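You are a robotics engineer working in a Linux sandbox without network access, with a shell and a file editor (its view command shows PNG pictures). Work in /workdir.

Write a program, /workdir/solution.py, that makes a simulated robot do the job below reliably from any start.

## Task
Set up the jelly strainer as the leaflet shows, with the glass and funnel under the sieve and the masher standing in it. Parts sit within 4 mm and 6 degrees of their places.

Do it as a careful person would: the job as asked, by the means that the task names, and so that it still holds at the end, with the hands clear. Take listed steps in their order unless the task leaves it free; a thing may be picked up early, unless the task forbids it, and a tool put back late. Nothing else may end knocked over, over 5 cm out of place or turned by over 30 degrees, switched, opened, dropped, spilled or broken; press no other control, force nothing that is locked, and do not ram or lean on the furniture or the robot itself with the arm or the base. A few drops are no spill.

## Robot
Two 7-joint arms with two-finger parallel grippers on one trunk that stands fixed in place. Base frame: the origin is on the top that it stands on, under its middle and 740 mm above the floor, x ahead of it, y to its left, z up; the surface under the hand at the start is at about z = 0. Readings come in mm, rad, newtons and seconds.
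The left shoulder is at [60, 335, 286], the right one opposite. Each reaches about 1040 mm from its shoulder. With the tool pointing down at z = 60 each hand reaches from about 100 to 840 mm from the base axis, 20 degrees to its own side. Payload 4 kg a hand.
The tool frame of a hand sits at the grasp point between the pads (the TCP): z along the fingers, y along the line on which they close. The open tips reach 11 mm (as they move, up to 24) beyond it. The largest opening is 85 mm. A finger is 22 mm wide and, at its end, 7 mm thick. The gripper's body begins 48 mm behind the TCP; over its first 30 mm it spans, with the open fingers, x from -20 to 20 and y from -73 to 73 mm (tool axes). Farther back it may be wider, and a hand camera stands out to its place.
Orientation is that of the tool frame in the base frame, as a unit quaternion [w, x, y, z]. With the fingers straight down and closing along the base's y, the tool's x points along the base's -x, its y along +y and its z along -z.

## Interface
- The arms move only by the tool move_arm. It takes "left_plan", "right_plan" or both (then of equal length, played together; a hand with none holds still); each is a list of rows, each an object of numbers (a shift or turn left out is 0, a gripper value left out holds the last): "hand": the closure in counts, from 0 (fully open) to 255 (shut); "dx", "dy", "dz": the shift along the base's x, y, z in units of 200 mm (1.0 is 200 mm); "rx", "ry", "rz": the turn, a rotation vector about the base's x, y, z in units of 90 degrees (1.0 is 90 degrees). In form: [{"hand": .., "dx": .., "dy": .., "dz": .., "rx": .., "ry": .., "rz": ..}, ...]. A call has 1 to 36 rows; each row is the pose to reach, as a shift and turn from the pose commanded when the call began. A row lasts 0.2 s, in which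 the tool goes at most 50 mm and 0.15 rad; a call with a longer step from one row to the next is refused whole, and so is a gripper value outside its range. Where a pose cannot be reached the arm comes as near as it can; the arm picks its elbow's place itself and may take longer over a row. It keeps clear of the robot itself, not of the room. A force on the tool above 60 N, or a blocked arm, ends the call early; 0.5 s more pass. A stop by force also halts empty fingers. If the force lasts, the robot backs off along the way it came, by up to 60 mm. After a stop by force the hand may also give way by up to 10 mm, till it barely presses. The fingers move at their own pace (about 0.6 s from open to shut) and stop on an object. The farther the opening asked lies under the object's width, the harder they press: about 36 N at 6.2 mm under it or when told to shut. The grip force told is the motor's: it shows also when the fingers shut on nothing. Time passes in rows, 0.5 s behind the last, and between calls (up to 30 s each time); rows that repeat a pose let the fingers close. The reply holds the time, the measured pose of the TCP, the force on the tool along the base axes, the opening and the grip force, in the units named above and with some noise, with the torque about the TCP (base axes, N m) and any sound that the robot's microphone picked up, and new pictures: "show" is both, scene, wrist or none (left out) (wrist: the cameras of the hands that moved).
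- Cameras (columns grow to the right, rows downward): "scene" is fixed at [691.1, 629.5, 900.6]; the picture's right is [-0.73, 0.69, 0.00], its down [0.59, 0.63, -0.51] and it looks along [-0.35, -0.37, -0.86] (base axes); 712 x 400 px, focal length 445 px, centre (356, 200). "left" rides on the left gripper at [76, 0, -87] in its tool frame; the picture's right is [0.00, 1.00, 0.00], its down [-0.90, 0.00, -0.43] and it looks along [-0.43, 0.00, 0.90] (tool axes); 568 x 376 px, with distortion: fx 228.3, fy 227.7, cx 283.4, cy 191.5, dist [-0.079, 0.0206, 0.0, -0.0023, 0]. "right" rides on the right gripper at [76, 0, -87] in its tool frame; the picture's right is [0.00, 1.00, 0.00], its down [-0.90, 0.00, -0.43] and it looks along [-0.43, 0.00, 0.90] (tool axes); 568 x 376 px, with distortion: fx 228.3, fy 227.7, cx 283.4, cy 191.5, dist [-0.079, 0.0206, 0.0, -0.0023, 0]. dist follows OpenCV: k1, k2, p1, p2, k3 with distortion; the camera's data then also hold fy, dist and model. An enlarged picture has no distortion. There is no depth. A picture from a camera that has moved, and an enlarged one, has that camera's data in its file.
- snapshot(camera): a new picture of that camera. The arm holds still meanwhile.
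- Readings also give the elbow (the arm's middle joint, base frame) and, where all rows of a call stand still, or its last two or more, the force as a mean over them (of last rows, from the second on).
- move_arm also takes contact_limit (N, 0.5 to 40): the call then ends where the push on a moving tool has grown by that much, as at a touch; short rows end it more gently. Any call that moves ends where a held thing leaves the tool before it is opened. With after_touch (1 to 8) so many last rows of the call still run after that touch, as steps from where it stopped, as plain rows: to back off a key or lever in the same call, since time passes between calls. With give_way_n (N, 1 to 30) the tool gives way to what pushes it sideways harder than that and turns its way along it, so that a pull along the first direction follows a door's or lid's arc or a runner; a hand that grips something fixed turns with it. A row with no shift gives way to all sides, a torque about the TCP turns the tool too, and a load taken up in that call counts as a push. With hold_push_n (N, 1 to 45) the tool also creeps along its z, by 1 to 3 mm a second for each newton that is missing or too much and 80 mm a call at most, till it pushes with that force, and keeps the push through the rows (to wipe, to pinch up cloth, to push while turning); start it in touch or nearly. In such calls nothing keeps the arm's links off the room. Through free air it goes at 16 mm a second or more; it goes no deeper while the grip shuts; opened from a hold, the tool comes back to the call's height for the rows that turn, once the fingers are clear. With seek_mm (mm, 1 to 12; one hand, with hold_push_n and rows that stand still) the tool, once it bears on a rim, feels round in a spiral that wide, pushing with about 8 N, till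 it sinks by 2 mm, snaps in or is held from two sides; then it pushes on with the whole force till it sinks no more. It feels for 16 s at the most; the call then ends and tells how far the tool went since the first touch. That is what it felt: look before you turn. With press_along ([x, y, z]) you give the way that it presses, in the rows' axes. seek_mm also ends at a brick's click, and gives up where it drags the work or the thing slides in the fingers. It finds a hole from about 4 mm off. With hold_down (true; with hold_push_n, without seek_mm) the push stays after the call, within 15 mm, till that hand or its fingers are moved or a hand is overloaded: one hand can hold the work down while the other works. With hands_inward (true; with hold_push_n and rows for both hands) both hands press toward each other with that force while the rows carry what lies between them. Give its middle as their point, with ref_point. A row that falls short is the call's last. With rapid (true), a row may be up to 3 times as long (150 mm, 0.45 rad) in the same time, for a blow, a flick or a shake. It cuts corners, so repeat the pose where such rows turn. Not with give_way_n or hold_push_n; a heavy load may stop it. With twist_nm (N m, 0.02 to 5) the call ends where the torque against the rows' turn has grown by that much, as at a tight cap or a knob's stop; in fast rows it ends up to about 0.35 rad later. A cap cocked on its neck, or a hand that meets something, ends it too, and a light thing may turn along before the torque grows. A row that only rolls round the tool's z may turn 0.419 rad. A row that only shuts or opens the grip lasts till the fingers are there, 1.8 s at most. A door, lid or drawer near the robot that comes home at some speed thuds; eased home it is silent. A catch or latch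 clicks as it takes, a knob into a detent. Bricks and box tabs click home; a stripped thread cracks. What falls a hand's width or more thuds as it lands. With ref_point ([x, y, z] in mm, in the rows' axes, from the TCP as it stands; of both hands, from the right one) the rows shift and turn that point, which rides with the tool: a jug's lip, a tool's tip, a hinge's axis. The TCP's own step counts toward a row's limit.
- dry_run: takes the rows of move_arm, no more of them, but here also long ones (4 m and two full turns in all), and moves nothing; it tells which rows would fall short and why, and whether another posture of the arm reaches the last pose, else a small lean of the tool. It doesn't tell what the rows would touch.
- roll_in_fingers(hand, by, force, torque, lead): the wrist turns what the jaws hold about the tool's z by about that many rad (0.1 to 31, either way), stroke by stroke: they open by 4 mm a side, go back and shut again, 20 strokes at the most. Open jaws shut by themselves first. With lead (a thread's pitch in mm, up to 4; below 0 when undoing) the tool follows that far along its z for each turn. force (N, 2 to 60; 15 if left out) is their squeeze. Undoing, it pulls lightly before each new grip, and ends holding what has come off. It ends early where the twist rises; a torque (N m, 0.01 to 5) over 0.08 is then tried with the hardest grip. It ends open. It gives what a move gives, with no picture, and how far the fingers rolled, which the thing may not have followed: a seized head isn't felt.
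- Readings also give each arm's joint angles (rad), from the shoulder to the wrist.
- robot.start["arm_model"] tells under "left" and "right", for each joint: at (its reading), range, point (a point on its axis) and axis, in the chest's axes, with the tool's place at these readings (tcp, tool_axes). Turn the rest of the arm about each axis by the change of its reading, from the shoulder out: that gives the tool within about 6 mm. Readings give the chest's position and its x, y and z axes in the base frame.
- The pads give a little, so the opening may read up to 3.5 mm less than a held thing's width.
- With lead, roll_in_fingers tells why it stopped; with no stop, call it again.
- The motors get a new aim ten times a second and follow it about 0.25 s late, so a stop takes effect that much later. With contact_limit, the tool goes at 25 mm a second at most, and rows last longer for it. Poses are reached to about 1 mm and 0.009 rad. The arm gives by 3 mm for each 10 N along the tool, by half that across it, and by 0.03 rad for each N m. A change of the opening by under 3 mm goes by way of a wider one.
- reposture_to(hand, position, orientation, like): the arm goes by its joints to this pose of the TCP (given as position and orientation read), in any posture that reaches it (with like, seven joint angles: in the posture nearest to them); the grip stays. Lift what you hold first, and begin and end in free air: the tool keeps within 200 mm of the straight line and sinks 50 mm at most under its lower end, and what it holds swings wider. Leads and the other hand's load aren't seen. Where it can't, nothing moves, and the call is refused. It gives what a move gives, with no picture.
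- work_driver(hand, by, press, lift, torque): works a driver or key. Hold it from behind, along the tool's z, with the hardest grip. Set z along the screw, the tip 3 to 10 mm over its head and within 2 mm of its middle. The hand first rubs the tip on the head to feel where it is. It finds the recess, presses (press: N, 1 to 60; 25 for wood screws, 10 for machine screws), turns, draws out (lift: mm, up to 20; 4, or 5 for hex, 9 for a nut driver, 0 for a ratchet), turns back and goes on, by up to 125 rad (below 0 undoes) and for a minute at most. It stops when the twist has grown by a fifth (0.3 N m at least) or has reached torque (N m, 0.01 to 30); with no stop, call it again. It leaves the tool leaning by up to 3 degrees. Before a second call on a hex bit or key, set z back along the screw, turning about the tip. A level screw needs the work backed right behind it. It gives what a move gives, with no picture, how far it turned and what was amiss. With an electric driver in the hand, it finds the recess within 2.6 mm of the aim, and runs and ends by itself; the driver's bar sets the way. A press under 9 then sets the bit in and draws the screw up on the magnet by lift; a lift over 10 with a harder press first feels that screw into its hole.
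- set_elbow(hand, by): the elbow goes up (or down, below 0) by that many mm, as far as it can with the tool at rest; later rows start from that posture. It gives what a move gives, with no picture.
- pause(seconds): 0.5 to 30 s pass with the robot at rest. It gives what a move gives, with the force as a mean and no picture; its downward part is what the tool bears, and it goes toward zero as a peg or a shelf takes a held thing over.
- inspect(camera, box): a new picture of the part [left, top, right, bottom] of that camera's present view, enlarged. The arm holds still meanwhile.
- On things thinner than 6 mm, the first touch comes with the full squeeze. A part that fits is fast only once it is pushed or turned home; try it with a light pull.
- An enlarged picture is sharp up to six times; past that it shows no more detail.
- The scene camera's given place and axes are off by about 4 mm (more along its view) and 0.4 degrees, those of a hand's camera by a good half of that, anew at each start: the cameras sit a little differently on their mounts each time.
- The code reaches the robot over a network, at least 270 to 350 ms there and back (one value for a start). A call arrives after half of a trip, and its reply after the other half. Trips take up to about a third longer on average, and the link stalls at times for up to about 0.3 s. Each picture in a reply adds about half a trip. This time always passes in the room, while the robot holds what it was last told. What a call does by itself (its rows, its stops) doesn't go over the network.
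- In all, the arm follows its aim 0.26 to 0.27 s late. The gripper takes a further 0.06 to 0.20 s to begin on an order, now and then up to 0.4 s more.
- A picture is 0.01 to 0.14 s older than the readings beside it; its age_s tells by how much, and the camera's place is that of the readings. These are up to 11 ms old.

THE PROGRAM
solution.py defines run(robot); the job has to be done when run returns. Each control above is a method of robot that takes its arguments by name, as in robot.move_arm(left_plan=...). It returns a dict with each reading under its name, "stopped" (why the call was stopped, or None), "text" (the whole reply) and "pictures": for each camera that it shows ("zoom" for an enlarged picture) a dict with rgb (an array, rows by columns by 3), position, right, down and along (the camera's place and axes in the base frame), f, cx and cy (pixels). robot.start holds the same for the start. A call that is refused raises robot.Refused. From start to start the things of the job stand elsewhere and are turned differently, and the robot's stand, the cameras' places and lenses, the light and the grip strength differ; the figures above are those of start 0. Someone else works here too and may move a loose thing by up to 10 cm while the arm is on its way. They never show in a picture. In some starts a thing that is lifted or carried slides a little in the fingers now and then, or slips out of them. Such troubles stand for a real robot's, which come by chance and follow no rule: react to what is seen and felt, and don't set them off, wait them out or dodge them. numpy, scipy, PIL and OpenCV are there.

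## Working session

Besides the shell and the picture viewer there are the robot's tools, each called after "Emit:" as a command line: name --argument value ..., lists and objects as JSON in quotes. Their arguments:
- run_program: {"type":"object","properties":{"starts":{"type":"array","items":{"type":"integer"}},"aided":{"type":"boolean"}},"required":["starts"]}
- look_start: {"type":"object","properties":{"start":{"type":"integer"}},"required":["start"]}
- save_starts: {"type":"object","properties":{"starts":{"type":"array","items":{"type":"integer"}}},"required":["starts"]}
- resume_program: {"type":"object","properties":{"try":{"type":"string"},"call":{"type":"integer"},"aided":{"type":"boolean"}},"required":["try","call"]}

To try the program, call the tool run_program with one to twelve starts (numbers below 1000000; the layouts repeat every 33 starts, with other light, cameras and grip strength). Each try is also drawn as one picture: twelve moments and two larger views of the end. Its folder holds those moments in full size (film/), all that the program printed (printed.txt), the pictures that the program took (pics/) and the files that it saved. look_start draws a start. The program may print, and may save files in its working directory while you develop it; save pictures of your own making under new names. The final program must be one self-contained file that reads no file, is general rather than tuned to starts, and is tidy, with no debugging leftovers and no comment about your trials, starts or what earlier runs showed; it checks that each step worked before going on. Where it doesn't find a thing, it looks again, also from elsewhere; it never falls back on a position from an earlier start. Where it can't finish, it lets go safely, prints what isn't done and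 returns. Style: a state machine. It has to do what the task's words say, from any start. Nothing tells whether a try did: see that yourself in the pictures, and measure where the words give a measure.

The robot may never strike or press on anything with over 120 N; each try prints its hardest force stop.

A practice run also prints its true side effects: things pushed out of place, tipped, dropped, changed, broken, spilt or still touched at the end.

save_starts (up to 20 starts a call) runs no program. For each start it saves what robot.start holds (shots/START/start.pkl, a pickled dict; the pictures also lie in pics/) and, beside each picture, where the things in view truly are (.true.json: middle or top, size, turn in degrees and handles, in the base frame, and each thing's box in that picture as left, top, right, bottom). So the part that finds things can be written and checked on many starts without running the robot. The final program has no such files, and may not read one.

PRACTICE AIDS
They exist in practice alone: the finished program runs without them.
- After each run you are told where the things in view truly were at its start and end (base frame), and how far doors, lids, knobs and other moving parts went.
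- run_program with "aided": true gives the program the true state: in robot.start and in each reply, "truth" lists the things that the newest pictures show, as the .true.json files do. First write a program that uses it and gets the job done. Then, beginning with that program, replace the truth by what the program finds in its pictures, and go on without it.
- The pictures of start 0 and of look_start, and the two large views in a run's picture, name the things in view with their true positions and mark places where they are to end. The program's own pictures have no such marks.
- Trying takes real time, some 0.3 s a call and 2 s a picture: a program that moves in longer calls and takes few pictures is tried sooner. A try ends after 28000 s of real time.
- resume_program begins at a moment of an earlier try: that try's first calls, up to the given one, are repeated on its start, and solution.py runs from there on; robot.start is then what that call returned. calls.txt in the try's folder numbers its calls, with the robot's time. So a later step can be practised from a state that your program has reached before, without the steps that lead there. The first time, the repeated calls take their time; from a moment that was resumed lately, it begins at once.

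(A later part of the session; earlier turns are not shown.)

Emit:
run_program --starts '[290,291,292,293,294,295,296,297,298,299,300,301]'

```text
start 290: the program ran to its end; ended at 471 s after 236 calls; force stops 0; side effects: none; picture: runs/053_start290/film.png
truly, at the start (base frame, mm): strainer foot middle [207.0, 19.0, 24.0], turned -97.0 degrees; strainer leg middle [374.0, 214.0, 107.0], turned -62.0 degrees; strainer leg middle [398.0, 170.0, 107.0], turned -62.0 degrees; strainer leg middle [422.0, 126.0, 107.0], turned -62.0 degrees; jelly glass middle [379.0, 23.0, 39.0], turned 117.0 degrees; jam funnel middle [192.0, 242.0, 23.0], turned 49.0 degrees; sieve hoop middle [246.0, -190.0, 8.0], turned -93.0 degrees; cone sieve middle [250.0, -405.0, 42.0], turned -91.0 degrees; wooden masher middle [395.0, -134.0, 61.0], turned -116.0 degrees; leg block middle [398.0, 170.0, 19.0], turned -62.0 degrees; leaflet middle [629.0, -24.0, 133.0], turned -103.0 degrees; windfall quince middle [603.0, -426.0, 42.0], turned -90.0 degrees; windfall quince middle [521.0, -511.0, 42.0], turned 10.0 degrees; stewing pan middle [580.0, 505.0, 46.0], turned 75.0 degrees
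truly, at the end (base frame, mm): strainer foot middle [207.0, 19.0, 24.0], turned -97.0 degrees; strainer leg middle [165.0, -38.0, 112.0], turned -62.0 degrees; strainer leg middle [179.0, 82.0, 112.0], turned -62.0 degrees; strainer leg middle [276.0, 10.0, 112.0], turned -62.0 degrees; jelly glass middle [207.0, 20.0, 52.0], turned 118.0 degrees; jam funnel middle [206.0, 20.0, 100.0], turned 50.0 degrees; sieve hoop middle [219.0, 17.0, 199.0], turned -97.0 degrees; cone sieve middle [206.0, 19.0, 180.0], turned -91.0 degrees; wooden masher middle [208.0, 19.0, 203.0], turned -116.0 degrees; leg block middle [398.0, 170.0, 19.0], turned -62.0 degrees
insert: the leg stopped 34 mm short of its seat
The strainer is set up.

start 291: the program ran to its end; ended at 439 s after 208 calls; force stops 0; side effects: none; picture: runs/053_start291/film.png
truly, at the start (base frame, mm): strainer foot middle [196.0, 60.0, 24.0], turned 2.0 degrees; strainer leg middle [430.0, 272.0, 107.0], turned -121.0 degrees; strainer leg middle [404.0, 230.0, 107.0], turned -121.0 degrees; strainer leg middle [377.0, 187.0, 107.0], turned -121.0 degrees; jelly glass middle [359.0, 37.0, 39.0], turned 63.0 degrees; jam funnel middle [199.0, 240.0, 23.0], turned -3.0 degrees; sieve hoop middle [205.0, -180.0, 8.0], turned 23.0 degrees; cone sieve middle [188.0, -359.0, 42.0], turned 89.0 degrees; wooden masher middle [342.0, -146.0, 61.0], turned -178.0 degrees; leg block middle [404.0, 230.0, 19.0], turned -121.0 degrees; leaflet middle [646.0, -23.0, 133.0], turned -84.0 degrees; stewing pan middle [580.0, 505.0, 46.0], turned 75.0 degrees; windfall quince middle [603.0, -426.0, 42.0], turned -90.0 degrees
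truly, at the end (base frame, mm): strainer foot middle [196.0, 60.0, 24.0], turned 2.0 degrees; strainer leg middle [136.0, 23.0, 112.0], turned -121.0 degrees; strainer leg middle [194.0, 130.0, 112.0], turned -121.0 degrees; strainer leg middle [257.0, 27.0, 112.0], turned -121.0 degrees; jelly glass middle [197.0, 59.0, 52.0], turned 64.0 degrees; jam funnel middle [197.0, 59.0, 100.0], turned -1.0 degrees; sieve hoop middle [186.0, 53.0, 199.0], turned 122.0 degrees; cone sieve middle [199.0, 59.0, 180.0], turned 88.0 degrees; wooden masher middle [198.0, 60.0, 203.0], turned -178.0 degrees
The strainer is set up.

start 292: the program ran to its end; ended at 668 s after 300 calls; force stops 0; side effects: none; picture: runs/053_start292/film.png
truly, at the start (base frame, mm): strainer foot middle [416.0, 111.0, 24.0], turned -55.0 degrees; strainer leg middle [646.0, 295.0, 107.0], turned -121.0 degrees; strainer leg middle [620.0, 252.0, 107.0], turned -121.0 degrees; strainer leg middle [594.0, 209.0, 107.0], turned -121.0 degrees; jelly glass middle [297.0, 429.0, 39.0], turned -45.0 degrees; jam funnel middle [538.0, 602.0, 23.0], turned -149.0 degrees; sieve hoop middle [162.0, 217.0, 8.0], turned -52.0 degrees; cone sieve middle [311.0, -85.0, 42.0], turned 19.0 degrees; wooden masher middle [341.0, 295.0, 61.0], turned 24.0 degrees; leaflet middle [691.0, 79.0, 133.0], turned -134.0 degrees; leg block middle [620.0, 252.0, 19.0], turned -121.0 degrees; windfall quince middle [338.0, -303.0, 42.0], turned -135.0 degrees
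truly, at the end (base frame, mm): strainer foot middle [416.0, 111.0, 24.0], turned -55.0 degrees; strainer leg middle [421.0, 41.0, 112.0], turned -119.0 degrees; strainer leg middle [352.0, 141.0, 112.0], turned -121.0 degrees; strainer leg middle [474.0, 150.0, 112.0], turned -121.0 degrees; jelly glass middle [416.0, 110.0, 52.0], turned -52.0 degrees; jam funnel middle [416.0, 110.0, 100.0], turned -179.0 degrees; sieve hoop middle [427.0, 117.0, 199.0], turned -56.0 degrees; cone sieve middle [417.0, 110.0, 180.0], turned 19.0 degrees; wooden masher middle [416.0, 110.0, 203.0], turned 24.0 degrees; windfall quince middle [338.0, -303.0, 42.0], turned -135.0 degrees; windfall quince middle [219.0, -305.0, 42.0], turned -35.0 degrees; windfall quince middle [295.0, -405.0, 37.0], turned -85.0 degrees
approach: the glass is not where it was
carry: the right arm has no clear way
carry: the right arm has no clear way
carry: the right arm has no clear way
insert: the leg stopped 34 mm short of its seat
insert: the leg stopped 34 mm short of its seat
The strainer is set up.

start 293: the program ran to its end; ended at 474 s after 231 calls; force stops 0; side effects: none; picture: runs/053_start293/film.png
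truly, at the start (base frame, mm): strainer foot middle [295.0, 9.0, 24.0], turned 8.0 degrees; strainer leg middle [367.0, 259.0, 107.0], turned -103.0 degrees; strainer leg middle [355.0, 211.0, 107.0], turned -103.0 degrees; strainer leg middle [344.0, 162.0, 107.0], turned -103.0 degrees; jelly glass middle [95.0, 50.0, 39.0], turned -174.0 degrees; jam funnel middle [202.0, 255.0, 23.0], turned -117.0 degrees; sieve hoop middle [197.0, -207.0, 8.0], turned 102.0 degrees; cone sieve middle [433.0, -303.0, 42.0], turned 109.0 degrees; wooden masher middle [350.0, -147.0, 61.0], turned -155.0 degrees; leaflet middle [596.0, 41.0, 133.0], turned -71.0 degrees; leg block middle [355.0, 211.0, 19.0], turned -103.0 degrees; windfall quince middle [603.0, -426.0, 42.0], turned -90.0 degrees; windfall quince middle [521.0, -511.0, 42.0], turned 10.0 degrees; windfall quince middle [645.0, -528.0, 37.0], turned -40.0 degrees; stewing pan middle [580.0, 505.0, 46.0], turned 75.0 degrees
truly, at the end (base frame, mm): strainer foot middle [295.0, 9.0, 24.0], turned 8.0 degrees; strainer leg middle [239.0, -34.0, 112.0], turned -103.0 degrees; strainer leg middle [285.0, 79.0, 112.0], turned -103.0 degrees; strainer leg middle [360.0, -17.0, 112.0], turned -103.0 degrees; jelly glass middle [295.0, 10.0, 52.0], turned -174.0 degrees; jam funnel middle [295.0, 10.0, 100.0], turned -117.0 degrees; sieve hoop middle [284.0, 1.0, 199.0], turned 128.0 degrees; cone sieve middle [295.0, 11.0, 180.0], turned 110.0 degrees; wooden masher middle [294.0, 9.0, 203.0], turned -155.0 degrees; leg block middle [355.0, 211.0, 19.0], turned -103.0 degrees
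insert: the leg stopped 33 mm short of its seat
The strainer is set up.

start 294: the program ran to its end; ended at 561 s after 259 calls; force stops 0; side effects: none; picture: runs/053_start294/film.png
truly, at the start (base frame, mm): strainer foot middle [242.0, -8.0, 24.0], turned -89.0 degrees; strainer leg middle [368.0, 268.0, 107.0], turned -101.0 degrees; strainer leg middle [359.0, 218.0, 107.0], turned -101.0 degrees; strainer leg middle [350.0, 169.0, 107.0], turned -101.0 degrees; jelly glass middle [245.0, 153.0, 39.0], turned -52.0 degrees; jam funnel middle [8.0, 188.0, 23.0], turned 154.0 degrees; sieve hoop middle [208.0, -197.0, 8.0], turned -85.0 degrees; cone sieve middle [368.0, -382.0, 42.0], turned 165.0 degrees; wooden masher middle [395.0, -203.0, 61.0], turned -125.0 degrees; leg block middle [359.0, 218.0, 19.0], turned -101.0 degrees; leaflet middle [587.0, -53.0, 133.0], turned -96.0 degrees; windfall quince middle [603.0, -426.0, 42.0], turned -90.0 degrees
truly, at the end (base frame, mm): strainer foot middle [242.0, -8.0, 24.0], turned -89.0 degrees; strainer leg middle [209.0, -69.0, 112.0], turned -101.0 degrees; strainer leg middle [205.0, 52.0, 112.0], turned -86.0 degrees; strainer leg middle [312.0, -6.0, 112.0], turned -101.0 degrees; jelly glass middle [242.0, -7.0, 52.0], turned -53.0 degrees; jam funnel middle [242.0, -7.0, 100.0], turned 154.0 degrees; sieve hoop middle [255.0, -8.0, 199.0], turned -88.0 degrees; cone sieve middle [242.0, -8.0, 180.0], turned 165.0 degrees; wooden masher middle [241.0, -8.0, 203.0], turned -124.0 degrees; leg block middle [359.0, 218.0, 19.0], turned -101.0 degrees
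approach: the glass is not where it was
The strainer is set up.

start 295: the program ran to its end; ended at 499 s after 224 calls; force stops 0; side effects: none; picture: runs/053_start295/film.png
truly, at the start (base frame, mm): strainer foot middle [311.0, 336.0, 24.0], turned 34.0 degrees; strainer leg middle [691.0, 301.0, 107.0], turned -156.0 degrees; strainer leg middle [645.0, 281.0, 107.0], turned -156.0 degrees; strainer leg middle [599.0, 261.0, 107.0], turned -156.0 degrees; jelly glass middle [403.0, 201.0, 39.0], turned -126.0 degrees; jam funnel middle [511.0, 474.0, 23.0], turned -133.0 degrees; sieve hoop middle [140.0, 95.0, 8.0], turned -139.0 degrees; cone sieve middle [264.0, -14.0, 42.0], turned 51.0 degrees; wooden masher middle [444.0, 43.0, 61.0], turned 144.0 degrees; leaflet middle [680.0, -5.0, 133.0], turned -134.0 degrees; windfall quince middle [337.0, -303.0, 42.0], turned -135.0 degrees
truly, at the end (base frame, mm): strainer foot middle [311.0, 336.0, 24.0], turned 34.0 degrees; strainer leg middle [280.0, 273.0, 112.0], turned -156.0 degrees; strainer leg middle [272.0, 394.0, 112.0], turned -156.0 degrees; strainer leg middle [381.0, 340.0, 112.0], turned -156.0 degrees; jelly glass middle [311.0, 335.0, 52.0], turned -126.0 degrees; jam funnel middle [311.0, 335.0, 100.0], turned -133.0 degrees; sieve hoop middle [324.0, 337.0, 199.0], turned -86.0 degrees; cone sieve middle [311.0, 336.0, 180.0], turned 49.0 degrees; wooden masher middle [311.0, 336.0, 203.0], turned 146.0 degrees; windfall quince middle [337.0, -303.0, 42.0], turned -135.0 degrees; windfall quince middle [219.0, -305.0, 42.0], turned -35.0 degrees; windfall quince middle [295.0, -405.0, 37.0], turned -85.0 degrees
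The strainer is set up.

start 296: the program ran to its end; ended at 539 s after 246 calls; force stops 0; side effects: none; picture: runs/053_start296/film.png
truly, at the start (base frame, mm): strainer foot middle [258.0, 2.0, 24.0], turned -89.0 degrees; strainer leg middle [337.0, 236.0, 107.0], turned -61.0 degrees; strainer leg middle [361.0, 193.0, 107.0], turned -61.0 degrees; strainer leg middle [385.0, 149.0, 107.0], turned -61.0 degrees; jelly glass middle [71.0, 91.0, 39.0], turned 164.0 degrees; jam funnel middle [211.0, 309.0, 23.0], turned 21.0 degrees; sieve hoop middle [264.0, -188.0, 8.0], turned -90.0 degrees; cone sieve middle [213.0, -378.0, 42.0], turned 130.0 degrees; wooden masher middle [399.0, -254.0, 61.0], turned 17.0 degrees; leaflet middle [573.0, -30.0, 133.0], turned -98.0 degrees; windfall quince middle [603.0, -426.0, 42.0], turned -90.0 degrees; leg block middle [361.0, 193.0, 19.0], turned -61.0 degrees; windfall quince middle [521.0, -511.0, 42.0], turned 10.0 degrees; windfall quince middle [645.0, -528.0, 37.0], turned -40.0 degrees
truly, at the end (base frame, mm): strainer foot middle [258.0, 2.0, 24.0], turned -89.0 degrees; strainer leg middle [224.0, -59.0, 112.0], turned -61.0 degrees; strainer leg middle [222.0, 62.0, 112.0], turned -61.0 degrees; strainer leg middle [328.0, 3.0, 112.0], turned -31.0 degrees; jelly glass middle [258.0, 1.0, 52.0], turned 148.0 degrees; jam funnel middle [259.0, 1.0, 100.0], turned 19.0 degrees; sieve hoop middle [272.0, 2.0, 199.0], turned -89.0 degrees; cone sieve middle [258.0, 2.0, 180.0], turned 131.0 degrees; wooden masher middle [258.0, 1.0, 203.0], turned 17.0 degrees; leg block middle [361.0, 193.0, 19.0], turned -61.0 degrees
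approach: the funnel is not where it was
The strainer is set up.

start 297: the program ran to its end; ended at 549 s after 243 calls; force stops 0; side effects: none; picture: runs/053_start297/film.png
truly, at the start (base frame, mm): strainer foot middle [431.0, 186.0, 24.0], turned -53.0 degrees; strainer leg middle [564.0, 479.0, 107.0], turned -113.0 degrees; strainer leg middle [544.0, 433.0, 107.0], turned -113.0 degrees; strainer leg middle [525.0, 387.0, 107.0], turned -113.0 degrees; jelly glass middle [272.0, 352.0, 39.0], turned -116.0 degrees; jam funnel middle [668.0, 370.0, 23.0], turned -51.0 degrees; sieve hoop middle [150.0, 159.0, 8.0], turned 90.0 degrees; cone sieve middle [214.0, -55.0, 42.0], turned 36.0 degrees; wooden masher middle [353.0, 5.0, 61.0], turned -89.0 degrees; leaflet middle [632.0, -67.0, 133.0], turned -143.0 degrees; leg block middle [544.0, 433.0, 19.0], turned -113.0 degrees; windfall quince middle [338.0, -303.0, 42.0], turned -135.0 degrees; windfall quince middle [219.0, -305.0, 42.0], turned -35.0 degrees
truly, at the end (base frame, mm): strainer foot middle [431.0, 186.0, 24.0], turned -53.0 degrees; strainer leg middle [440.0, 116.0, 112.0], turned -101.0 degrees; strainer leg middle [366.0, 213.0, 112.0], turned -110.0 degrees; strainer leg middle [487.0, 228.0, 112.0], turned -108.0 degrees; jelly glass middle [431.0, 186.0, 52.0], turned -100.0 degrees; jam funnel middle [432.0, 186.0, 100.0], turned -51.0 degrees; sieve hoop middle [420.0, 191.0, 199.0], turned 67.0 degrees; cone sieve middle [432.0, 187.0, 180.0], turned 37.0 degrees; wooden masher middle [431.0, 186.0, 203.0], turned -89.0 degrees; windfall quince middle [338.0, -303.0, 42.0], turned -135.0 degrees; windfall quince middle [219.0, -305.0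, 42.0], turned -35.0 degrees; windfall quince middle [295.0, -405.0, 37.0], turned -85.0 degrees
insert: the glass stopped 5 mm short of its seat
insert: the hoop stopped 6 mm short of its seat
The strainer is set up.

start 298: the program ran to its end; ended at 461 s after 208 calls; force stops 0; side effects: none; picture: runs/053_start298/film.png
truly, at the start (base frame, mm): strainer foot middle [363.0, 84.0, 24.0], turned 88.0 degrees; strainer leg middle [313.0, 320.0, 107.0], turned -91.0 degrees; strainer leg middle [312.0, 270.0, 107.0], turned -91.0 degrees; strainer leg middle [311.0, 220.0, 107.0], turned -91.0 degrees; jelly glass middle [428.0, 304.0, 39.0], turned 148.0 degrees; jam funnel middle [200.0, 315.0, 23.0], turned 19.0 degrees; sieve hoop middle [164.0, -120.0, 8.0], turned -3.0 degrees; cone sieve middle [383.0, -205.0, 42.0], turned -101.0 degrees; wooden masher middle [94.0, 79.0, 61.0], turned 52.0 degrees; stewing pan middle [580.0, 605.0, 46.0], turned 75.0 degrees; leg block middle [312.0, 270.0, 19.0], turned -91.0 degrees; leaflet middle [635.0, 137.0, 133.0], turned -91.0 degrees; windfall quince middle [603.0, -326.0, 42.0], turned -90.0 degrees
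truly, at the end (base frame, mm): strainer foot middle [363.0, 84.0, 24.0], turned 88.0 degrees; strainer leg middle [396.0, 22.0, 112.0], turned -91.0 degrees; strainer leg middle [293.0, 87.0, 112.0], turned -91.0 degrees; strainer leg middle [401.0, 143.0, 112.0], turned -91.0 degrees; jelly glass middle [363.0, 83.0, 52.0], turned 148.0 degrees; jam funnel middle [364.0, 85.0, 100.0], turned 18.0 degrees; sieve hoop middle [370.0, 95.0, 199.0], turned -32.0 degrees; cone sieve middle [364.0, 84.0, 180.0], turned -102.0 degrees; wooden masher middle [364.0, 85.0, 203.0], turned 52.0 degrees; leg block middle [312.0, 270.0, 19.0], turned -91.0 degrees; windfall quince middle [521.0, -411.0, 42.0], turned 10.0 degrees
The strainer is set up.

start 299: the program ran to its end; ended at 448 s after 215 calls; force stops 0; side effects: none; picture: runs/053_start299/film.png
truly, at the start (base frame, mm): strainer foot middle [170.0, 110.0, 24.0], turned -89.0 degrees; strainer leg middle [298.0, 364.0, 107.0], turned -103.0 degrees; strainer leg middle [286.0, 315.0, 107.0], turned -103.0 degrees; strainer leg middle [274.0, 267.0, 107.0], turned -103.0 degrees; jelly glass middle [4.0, 124.0, 39.0], turned 173.0 degrees; jam funnel middle [-41.0, 257.0, 23.0], turned 166.0 degrees; sieve hoop middle [21.0, -155.0, 8.0], turned -73.0 degrees; cone sieve middle [266.0, -255.0, 42.0], turned 4.0 degrees; wooden masher middle [338.0, -51.0, 61.0], turned 150.0 degrees; leaflet middle [511.0, 13.0, 133.0], turned -89.0 degrees; stewing pan middle [480.0, 605.0, 46.0], turned 75.0 degrees; leg block middle [286.0, 315.0, 19.0], turned -103.0 degrees; windfall quince middle [503.0, -326.0, 42.0], turned -90.0 degrees
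truly, at the end (base frame, mm): strainer foot middle [170.0, 110.0, 24.0], turned -89.0 degrees; strainer leg middle [137.0, 49.0, 112.0], turned -103.0 degrees; strainer leg middle [134.0, 170.0, 112.0], turned -103.0 degrees; strainer leg middle [240.0, 112.0, 112.0], turned -148.0 degrees; jelly glass middle [170.0, 110.0, 52.0], turned 173.0 degrees; jam funnel middle [171.0, 110.0, 100.0], turned 151.0 degrees; sieve hoop middle [164.0, 121.0, 199.0], turned 31.0 degrees; cone sieve middle [171.0, 109.0, 180.0], turned 3.0 degrees; wooden masher middle [170.0, 110.0, 203.0], turned 150.0 degrees; windfall quince middle [421.0, -411.0, 42.0], turned 10.0 degrees; leg block middle [286.0, 315.0, 19.0], turned -103.0 degrees; windfall quince middle [503.0, -326.0, 42.0], turned -90.0 degrees; stewing pan middle [480.0, 605.0, 46.0], turned 75.0 degrees
The strainer is set up.

start 300: the program ran to its end; ended at 479 s after 242 calls; force stops 0; side effects: none; picture: runs/053_start300/film.png
truly, at the start (base frame, mm): strainer foot middle [265.0, -291.0, 24.0], turned -84.0 degrees; strainer leg middle [304.0, -43.0, 107.0], turned -87.0 degrees; strainer leg middle [306.0, -93.0, 107.0], turned -87.0 degrees; strainer leg middle [309.0, -143.0, 107.0], turned -87.0 degrees; jelly glass middle [63.0, -105.0, 39.0], turned 119.0 degrees; jam funnel middle [299.0, 58.0, 23.0], turned 83.0 degrees; sieve hoop middle [185.0, -554.0, 8.0], turned 44.0 degrees; cone sieve middle [440.0, -592.0, 42.0], turned 37.0 degrees; wooden masher middle [455.0, -174.0, 61.0], turned -79.0 degrees; stewing pan middle [580.0, 205.0, 46.0], turned 75.0 degrees; leaflet middle [644.0, -267.0, 133.0], turned -96.0 degrees
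truly, at the end (base frame, mm): strainer foot middle [265.0, -291.0, 24.0], turned -84.0 degrees; strainer leg middle [237.0, -355.0, 112.0], turned -87.0 degrees; strainer leg middle [223.0, -234.0, 112.0], turned -58.0 degrees; strainer leg middle [334.0, -283.0, 112.0], turned -87.0 degrees; jelly glass middle [264.0, -291.0, 52.0], turned 74.0 degrees; jam funnel middle [265.0, -291.0, 100.0], turned 98.0 degrees; sieve hoop middle [257.0, -281.0, 199.0], turned 37.0 degrees; cone sieve middle [266.0, -290.0, 180.0], turned 37.0 degrees; wooden masher middle [264.0, -290.0, 203.0], turned -79.0 degrees; stewing pan middle [580.0, 205.0, 46.0], turned 75.0 degrees
approach: the leg is not where it was
approach: the hoop is not where it was
The strainer is set up.

start 301: the program ran to its end; ended at 560 s after 248 calls; force stops 0; side effects: none; picture: runs/053_start301/film.png
truly, at the start (base frame, mm): strainer foot middle [298.0, -90.0, 24.0], turned 6.0 degrees; strainer leg middle [413.0, 164.0, 107.0], turned -116.0 degrees; strainer leg middle [391.0, 119.0, 107.0], turned -116.0 degrees; strainer leg middle [369.0, 74.0, 107.0], turned -116.0 degrees; jelly glass middle [267.0, 59.0, 39.0], turned -81.0 degrees; jam funnel middle [185.0, 217.0, 23.0], turned 46.0 degrees; sieve hoop middle [100.0, -192.0, 8.0], turned -86.0 degrees; cone sieve middle [246.0, -389.0, 42.0], turned 64.0 degrees; wooden masher middle [401.0, -297.0, 61.0], turned 12.0 degrees; leaflet middle [584.0, -174.0, 133.0], turned -89.0 degrees; leg block middle [391.0, 119.0, 19.0], turned -116.0 degrees; windfall quince middle [603.0, -526.0, 42.0], turned -90.0 degrees; windfall quince middle [521.0, -611.0, 42.0], turned 10.0 degrees
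truly, at the end (base frame, mm): strainer foot middle [298.0, -90.0, 24.0], turned 6.0 degrees; strainer leg middle [241.0, -132.0, 112.0], turned -116.0 degrees; strainer leg middle [291.0, -21.0, 112.0], turned -116.0 degrees; strainer leg middle [362.0, -119.0, 112.0], turned -116.0 degrees; jelly glass middle [298.0, -91.0, 52.0], turned -81.0 degrees; jam funnel middle [299.0, -91.0, 100.0], turned 46.0 degrees; sieve hoop middle [297.0, -77.0, 199.0], turned 6.0 degrees; cone sieve middle [299.0, -90.0, 180.0], turned 65.0 degrees; wooden masher middle [298.0, -89.0, 203.0], turned 12.0 degrees; leg block middle [391.0, 119.0, 19.0], turned -116.0 degrees
approach: the funnel is not where it was
The strainer is set up.
```

View /workdir/runs/053_start292/film.png

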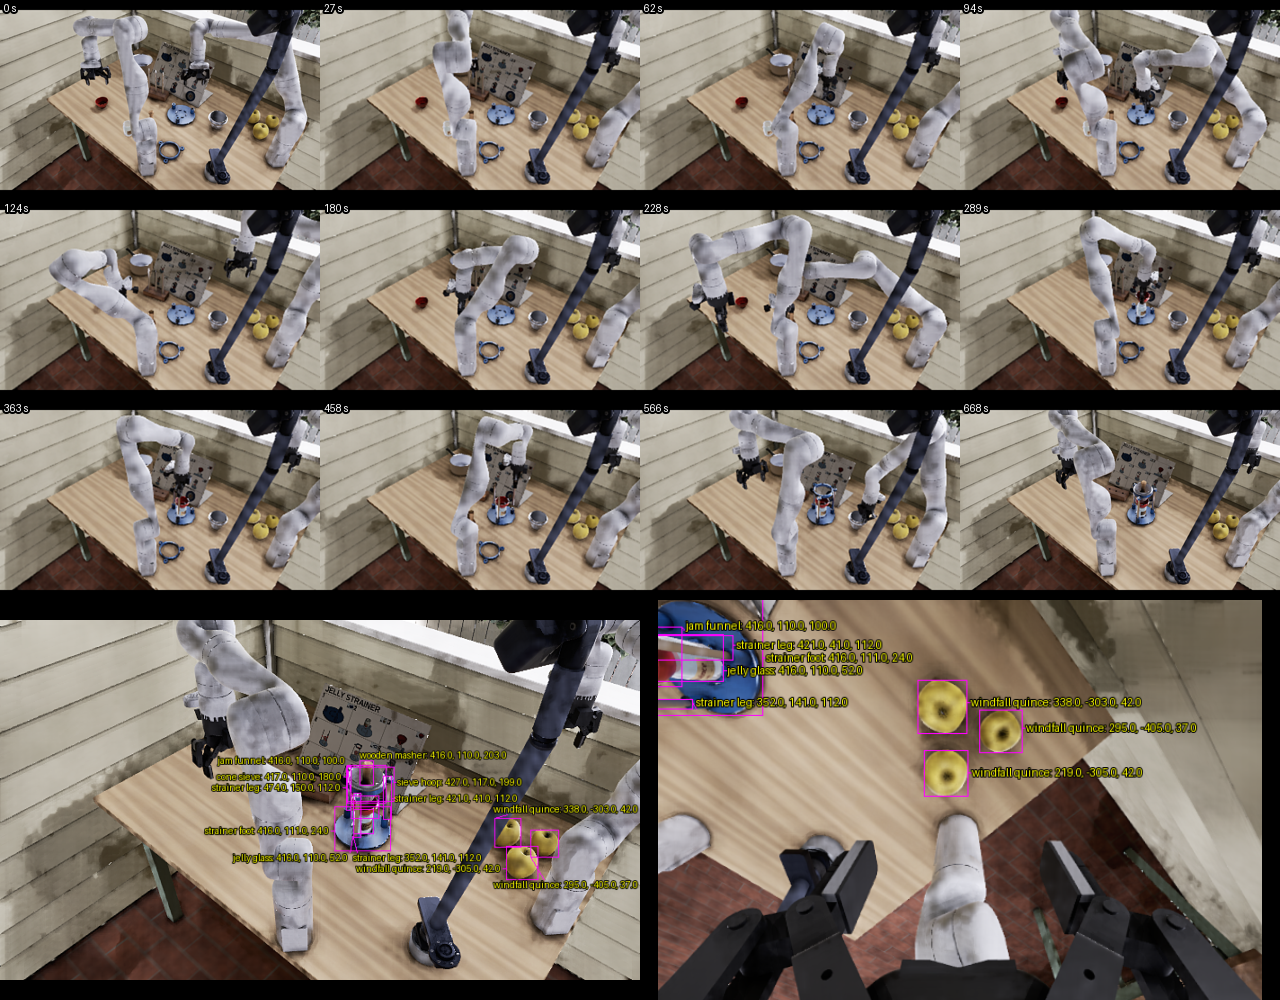

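```bash
cd /workdir/runs/053_start292; ls; ls pics | wc -l; sed -n 1,300p calls.txt | cut -c1-150 | sed -n 70,215p
```

```text
calls.txt
film
film.png
pics
printed.txt
solution.py
144
70 191.0 s move_arm
71 192.2 s set_elbow
72 197.1 s move_arm
73 198.5 s pause
74 198.9 s inspect
75 200.4 s move_arm
76 201.7 s move_arm
77 204.8 s move_arm
78 205.2 s inspect
79 206.7 s move_arm
80 208.1 s move_arm
81 209.4 s move_arm
82 211.7 s move_arm
83 213.3 s move_arm
84 220.3 s move_arm
85 228.1 s move_arm
86 234.4 s move_arm
87 237.6 s move_arm
88 239.1 s pause
89 239.5 s inspect
90 241.1 s inspect
91 243.6 s move_arm
92 246.7 s move_arm
93 248.4 s move_arm
94 250.3 s move_arm
95 251.8 s move_arm
96 252.2 s inspect
97 258.2 s move_arm
98 264.1 s move_arm
99 265.4 s pause
100 265.9 s inspect
101 267.4 s move_arm
102 268.8 s move_arm
103 270.2 s move_arm
104 272.7 s move_arm
105 273.2 s inspect
106 274.9 s move_arm
107 277.1 s move_arm
108 278.8 s move_arm
109 285.0 s move_arm
110 286.4 s pause
111 286.8 s inspect
112 288.5 s inspect
113 290.9 s move_arm
114 293.0 s move_arm
115 294.9 s move_arm
116 296.8 s move_arm
117 298.1 s move_arm
118 298.5 s inspect
119 303.1 s move_arm
120 304.4 s pause
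121 304.8 s inspect
122 306.3 s move_arm
123 310.2 s move_arm
124 310.5 s inspect
125 312.1 s move_arm
126 313.8 s move_arm
127 315.8 s move_arm
128 318.5 s move_arm
129 319.9 s pause
130 320.3 s inspect
131 321.6 s inspect
132 324.1 s move_arm
133 325.4 s move_arm
134 328.5 s move_arm
135 330.5 s move_arm
136 332.6 s move_arm
137 334.4 s move_arm
138 335.0 s inspect
139 343.2 s move_arm
140 344.6 s pause
141 345.0 s inspect
142 347.1 s move_arm
143 348.3 s move_arm
144 349.7 s move_arm
145 351.0 s move_arm
146 355.0 s move_arm
147 355.4 s inspect
148 357.3 s move_arm
149 359.4 s move_arm
150 363.3 s move_arm
151 364.7 s pause
152 365.1 s inspect
153 366.1 s inspect
154 368.7 s move_arm
155 370.4 s move_arm
156 372.5 s move_arm
157 375.0 s move_arm
158 376.5 s pause
159 380.0 s move_arm
160 381.4 s pause
161 381.8 s inspect
162 385.6 s move_arm
163 386.0 s inspect
164 387.9 s inspect
165 390.4 s move_arm
166 391.7 s move_arm
167 393.1 s move_arm
168 396.2 s move_arm
169 397.7 s move_arm
170 399.8 s move_arm
171 401.7 s move_arm
172 402.0 s inspect
173 406.4 s move_arm
174 407.8 s pause
175 408.2 s inspect
176 410.2 s move_arm
177 411.5 s move_arm
178 412.9 s move_arm
179 414.2 s move_arm
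180 418.1 s move_arm
181 418.5 s inspect
182 420.0 s move_arm
183 421.3 s move_arm
184 422.7 s move_arm
185 424.4 s move_arm
186 426.5 s move_arm
187 434.0 s move_arm
188 442.5 s reposture_to
189 446.4 s move_arm
190 447.8 s pause
191 448.2 s inspect
192 449.3 s inspect
193 451.9 s move_arm
194 453.7 s move_arm
195 455.8 s move_arm
196 458.1 s move_arm
197 459.6 s pause
198 466.4 s move_arm
199 467.9 s pause
200 468.4 s inspect
201 475.6 s move_arm
202 475.9 s inspect
203 477.5 s inspect
204 480.0 s move_arm
205 481.3 s move_arm
206 482.6 s move_arm
207 485.7 s move_arm
208 487.8 s move_arm
209 489.9 s move_arm
210 491.9 s move_arm
211 492.3 s inspect
212 498.4 s move_arm
213 501.4 s set_elbow
214 505.6 s move_arm
215 507.2 s pause
```

```bash
cd /workdir/runs/053_start292; ls pics | grep png | tr '\n' ' '; cat ../../dev/around.sh; sed -n 1,200p ../../src/e_fit.py
```

```text
000_left.png 000_right.png 000_scene.png 003_right.png 005_right.png 009_right.png 012_left.png 014_left.png 017_left.png 021_zoom.png 026_zoom.png 033_zoom.png 042_zoom.png 047_zoom.png 051_zoom.png 059_zoom.png 066_right.png 068_right.png 072_right.png 076_left.png 078_left.png 081_left.png 085_zoom.png 089_zoom.png 095_zoom.png 100_zoom.png 113_zoom.png 114_zoom.png 121_zoom.png 126_zoom.png 132_zoom.png 138_zoom.png 139_zoom.png 146_zoom.png 150_zoom.png 153_zoom.png 159_zoom.png 160_zoom.png 168_zoom.png 172_zoom.png 178_zoom.png 184_zoom.png 185_zoom.png 193_zoom.png 196_zoom.png 197_zoom.png 205_zoom.png 209_zoom.png 215_zoom.png 228_zoom.png 229_zoom.png 238_zoom.png 240_zoom.png 241_zoom.png 250_zoom.png 255_zoom.png 262_zoom.png 267_zoom.png 268_zoom.png 277_zoom.png 282_zoom.png 288_zoom.png 294_zoom.png 295_zoom.png 303_zoom.png 308_zoom.png 314_zoom.png 323_zoom.png 324_zoom.png 334_zoom.png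 337_zoom.png 340_zoom.png # usage: around.sh run start pattern before after [width]
grep -B$4 -A$5 -m${7:-1} -E "$3" /workdir/runs/$(printf %03d $1)_start$2/log.txt | sed -E "${Q:-s/ q \[[^]]*\]//}; s/ +/ /g; s/stopped in row ([0-9]+) \((left|right) hand\): /r\1 /; s/; the commanded pose is now the measured one//; s/the force on the tool changed by as much as was asked/TOUCH/; s/cpu [0-9]+//; s/\{.contact_limit.: ([0-9]+)\}/cl\1/; s/,//g" | cut -c1-${6:-150}

# ---------------------------------------------------------------- fitting shapes to pictures

EDGE_CHANNELS = np.array([[1.5, -1.5, 0], [0, -1.5, 1.5], [1 / 3, 1 / 3, 1 / 3]], np.float32)


def nudged(pose, pivot, change):
    """The pose shifted along and turned about the axes of the pivot frame."""
    move = frame(change[:3], Rotation.from_rotvec(change[3:]).as_matrix())
    return pivot @ move @ np.linalg.inv(pivot) @ pose


def visible_outline(view, pieces, pose, others, step=4.0):
    """The outline's points in sight, about step pixels apart, and their directions."""
    eye = view.camera[:3, 3]
    local_eye = place(np.linalg.inv(pose), eye)
    spacing = step * np.linalg.norm(local_eye) / view.picture["f"]
    points, directions = (np.concatenate(column) for column in
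                          zip(*(piece.outline(local_eye, spacing) for piece in pieces)))
    points, directions = place(pose, points), directions @ pose[:3, :3].T
    seen = view.sample(view.unhidden, view.project(points)[None])[0] > 0.5
    for solids, where in [(pieces, pose)] + list(others):
        inverse = np.linalg.inv(where)
        for solid in solids:
            seen &= ~solid.hides(place(inverse, points), place(inverse, eye))
    return points[seen], directions[seen]


def edges_across(view, points, directions, pivot, reach):
    """For each outline point: how it moves across itself with the pose, and the edges on that line."""
    pixels = view.project(points)
    normals = unit(view.project(points + 0.1 * directions) - pixels)[:, ::-1] * (1, -1)
    axes = pivot[:3, :3].T
    motions = np.concatenate([np.broadcast_to(axes[:, None], (3,) + points.shape),
                              np.cross(axes[:, None], points - pivot[:3, 3])])
    slopes = ((view.project(points + 1e-3 * motions) - pixels) * normals).sum(-1).T / 1e-3
    line = pixels[:, None] + np.arange(-reach - 2, reach + 3)[:, None] * normals[:, None]
    colours = view.sample(view.smooth, line) @ EDGE_CHANNELS.T
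    contrast = np.linalg.norm(colours[:, 2:] - colours[:, :-2], axis=-1)
    before, here, after = contrast[:, :-2], contrast[:, 1:-1], contrast[:, 2:]
    peak = (here > before) & (here >= after) & (view.sample(view.unhidden, line)[:, 2:-2] > 0.5)
    nearby = cv2.dilate(here, np.ones((1, 9), np.uint8))
    faint = 0.06 * colours[:, 2:-2, 2] + 1
    strength = peak * here ** 2 / (here ** 2 + faint ** 2) * np.sqrt(here / (nearby + 1e-9))
    offsets = np.arange(-reach, reach + 1) + peak * 0.5 * (after - before) / (2 * here - before - after + 1e-9)
    return slopes, strength, offsets


@dataclass
class Fit:
    pose: np.ndarray
    match: float = 0.0  # the share of the outline in sight that lies on edges
    points: int = 0


def best_of(fits):
    return max(fits, key=lambda fit: fit.match)


def fit_outline(views, pieces, guess, spread, pivot=None, others=()):
    """The pose near the guess at which the outline lies best on the pictures' edges.

    The spread tells how far off the guess may be, along and about the axes of the pivot.
    """
    pivot, spread = guess if pivot is None else pivot, np.array(spread, float)
    change = np.zeros(6)
    if spread[5] > 0.4:  # so wide a turn is searched in thirds
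        starts = [nudged(guess, pivot, spread * (0, 0, 0, 0, 0, turn)) for turn in (0, 1.15, -1.15)]
        return best_of(fit_outline(views, pieces, start, spread * (1, 1, 1, 1, 1, 0.4), pivot, others)
                       for start in starts)

    def measure(reach):
        pose, found = nudged(guess, pivot, change * spread), []
        moved_pivot = pivot @ frame((change * spread)[:3])
        for view in views:
            points, directions = visible_outline(view, pieces, pose, others)
            if len(points) >= 8:
                glare = view.sample(view.glare, view.project(points)[None])[0].min(-1)
                found.append((*edges_across(view, points, directions, moved_pivot, reach), glare))
        if not found:
            raise Setback("nothing of it is in sight")
        slopes, strength, offsets, glare = (np.concatenate(column) for column in zip(*found))
        return slopes * spread, strength, offsets, glare

    dice, reach = np.random.default_rng(0), 70
    trials = dice.uniform(-1.8, 1.8, (300 * np.count_nonzero(spread), 6)) * (spread > 0)
    trials *= np.linspace(0, 1, len(trials))[:, None] ** 0.25
    try:
        for blur in (4.0, 2.0, 1.0):
            slopes, strength, _, _ = measure(reach)
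            blur = np.clip(0.15 * (trials @ slopes.T).std(), 0.8, blur)
            field = np.exp(grey_dilation(np.log(strength + 1e-4), mode="nearest",
                                         structure=-0.5 * (np.arange(-10, 11)[None] / blur) ** 2))
            for _ in range(np.count_nonzero(spread) - 1):
                columns = np.clip(((trials - change) @ slopes.T).round().astype(int) + reach, 0, 2 * reach)
                scores = field[np.arange(len(slopes)), columns].mean(1) - 0.006 * (trials ** 2).sum(1)
                elite = trials[np.argsort(-scores)[:len(trials) // 20]]
                a, b, c = elite[dice.integers(len(elite), size=(3, len(trials) - len(elite)))]
                trials = np.r_[elite, a + dice.uniform(0, 0.9, (len(a), 1)) * (b - c)]
            change = elite[0]
        for width in (2.0, 1.4, 1.0, 1.0):
            slopes, strength, offsets, glare = measure(6)
            weights = strength * np.exp(-0.5 * (offsets / width) ** 2)
            best = np.arange(len(slopes)), weights.argmax(1)
            weighted = slopes.T * weights[best] / 4
            change = change + np.linalg.solve(weighted @ slopes + np.eye(6), weighted @ offsets[best] - change)
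    except Setback:
        return Fit(guess)
    match = np.average(weights[best], weights=1 - 0.8 * glare)
    return Fit(nudged(guess, pivot, change * spread), match, len(slopes))


def fit_held(views, kind, guess):
    """The pose of a part in the fingers of the first view's hand, where it may have slid down or swung."""
    tool = views[0].tool
    best = fit_outline(views, kind.pieces, guess, (1, 0.7, 0.5, 0.005, 0.01, 0.01), tool)
    bar = best.match + 0.06
    for drop, swing in product((0, 7, 14, 21, 28), (0, 0.2, -0.2)):
        start = frame(-drop * UP) @ nudged(guess, tool, np.array([0, 0, 0, 0, swing, 0]))
        fit = fit_outline(views, kind.pieces, start, (3.5, 1, 3, 0.02, 0.07, 0.03), tool)
        if fit.match > bar and fit.points > 0.7 * best.points:
            best, bar = fit, fit.match
    return best


def fit_fallen(views, kind, guess, others=()):
    """The pose of a part that may stand, lean or lie in any way near the guess."""
    def fit(start, shift, swing):
        spread = (shift, shift, shift * (1 + kind.height / 200), swing, swing, kind.period * swing)
        found = fit_outline(views, kind.pieces, start, spread, start @ frame(kind.middle), others)
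        whole = sum(len(visible_outline(view, kind.pieces, found.pose, ())[0]) for view in views)
        found.match *= min(found.points / (0.95 * whole + 1), 1) ** 0.3  # for what it buries in other things
        return found

    def refined(start):
        return fit(fit(start, 5, 0.08).pose, 2, 0.03)

    spot = upright(*place(guess, kind.middle)[:2], 4, yaw_of(guess))
    attitudes = [(lean, turn) for lean in (0, np.pi) for turn in np.arange(0, kind.period or 0.1, 40 * DEG)]
    attitudes += [(kind.lying, turn) for turn in np.arange(12) * 30 * DEG if kind.lying]
    attitudes += [(50 * DEG, turn) for turn in np.arange(9) * 40 * DEG if kind.slender]
    starts = [guess] + [spot @ upright(0, 0, 0, turn) @ kind.resting(lean) for lean, turn in attitudes]
    if guess[2, 3] > SOCKET_TOP and not toppled(guess):
        starts += [nudged(guess, guess, np.r_[4 * UP, lean]) for lean in ring(18 * DEG, 0, 6)]
    rough = sorted((fit(start, 7, 0.15) for start in starts), key=lambda one: one.match)
    best = best_of(refined(one.pose) for one in rough[-4:])
    if kind is LEG:  # its shaft fits either way round, and anywhere along itself
        starts = [nudged(best.pose, best.pose @ frame(kind.middle), np.array([0, 0, slide, flip, 0, 0]))
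                  for slide, flip in product((-36, -18, 0, 18, 36), (0, np.pi))]
        best = best_of([best] + [refined(fit(start, 5, 0.15).pose) for start in starts])
    return best


def calibrate(views, mount, guesses):
    """The camera's true mount and the foot's pose, from where the foot seems to be in several views."""
    fits = [fit_outline([view], FOOT.pieces, guess, (4, 4, 3, 0.01, 0.01, 0.03))
            for view, guess in zip(views, guesses)]
    marks = np.r_[TRIPOD + SOCKET_TOP * UP, ring(60, FOOT_PLATE, 3) * (-1, -1, 1)]
    seen = [view.project(place(fit.pose, marks)) for view, fit in zip(views, fits)]
    spread = np.array([3, 3, 3, 0.006, 0.006, 0.006, 30, 30, 0.3])

    def unpack(values):
        x, y, yaw = (values * spread)[6:] + np.r_[guesses[0][:2, 3], yaw_of(guesses[0])]
        return nudged(mount, mount, (values * spread)[:6]), upright(x, y, 0, yaw)

    def misses(values):
        trial_mount, foot = unpack(values)
        pixels = [View(view.picture, view.tool @ trial_mount).project(place(foot, marks)) for view in views]
        return np.r_[np.ravel(np.subtract(pixels, seen)), 0.5 * values]

    solution = least_squares(misses, np.zeros(9))
    return unpack(solution.x) + (np.sqrt(np.mean(solution.fun ** 2)),)
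```

```bash
cd /workdir/runs/053_start292/pics; python - <<'E'
from PIL import Image
names=['184','185','193','196','228','229','238','240']
ims=[Image.open(f'{n}_zoom.png').convert('RGB') for n in names]
print([i.size for i in ims])
W=Image.new('RGB',(1400,900))
for k,i in enumerate(ims):
    i.thumbnail((350,450)); W.paste(i,((k%4)*350,(k//4)*450))
W.save('/workdir/dev/m292.png')
E
```

```text
[(568, 377), (568, 377), (568, 377), (568, 377), (568, 377), (568, 377), (568, 377), (568, 377)]
```

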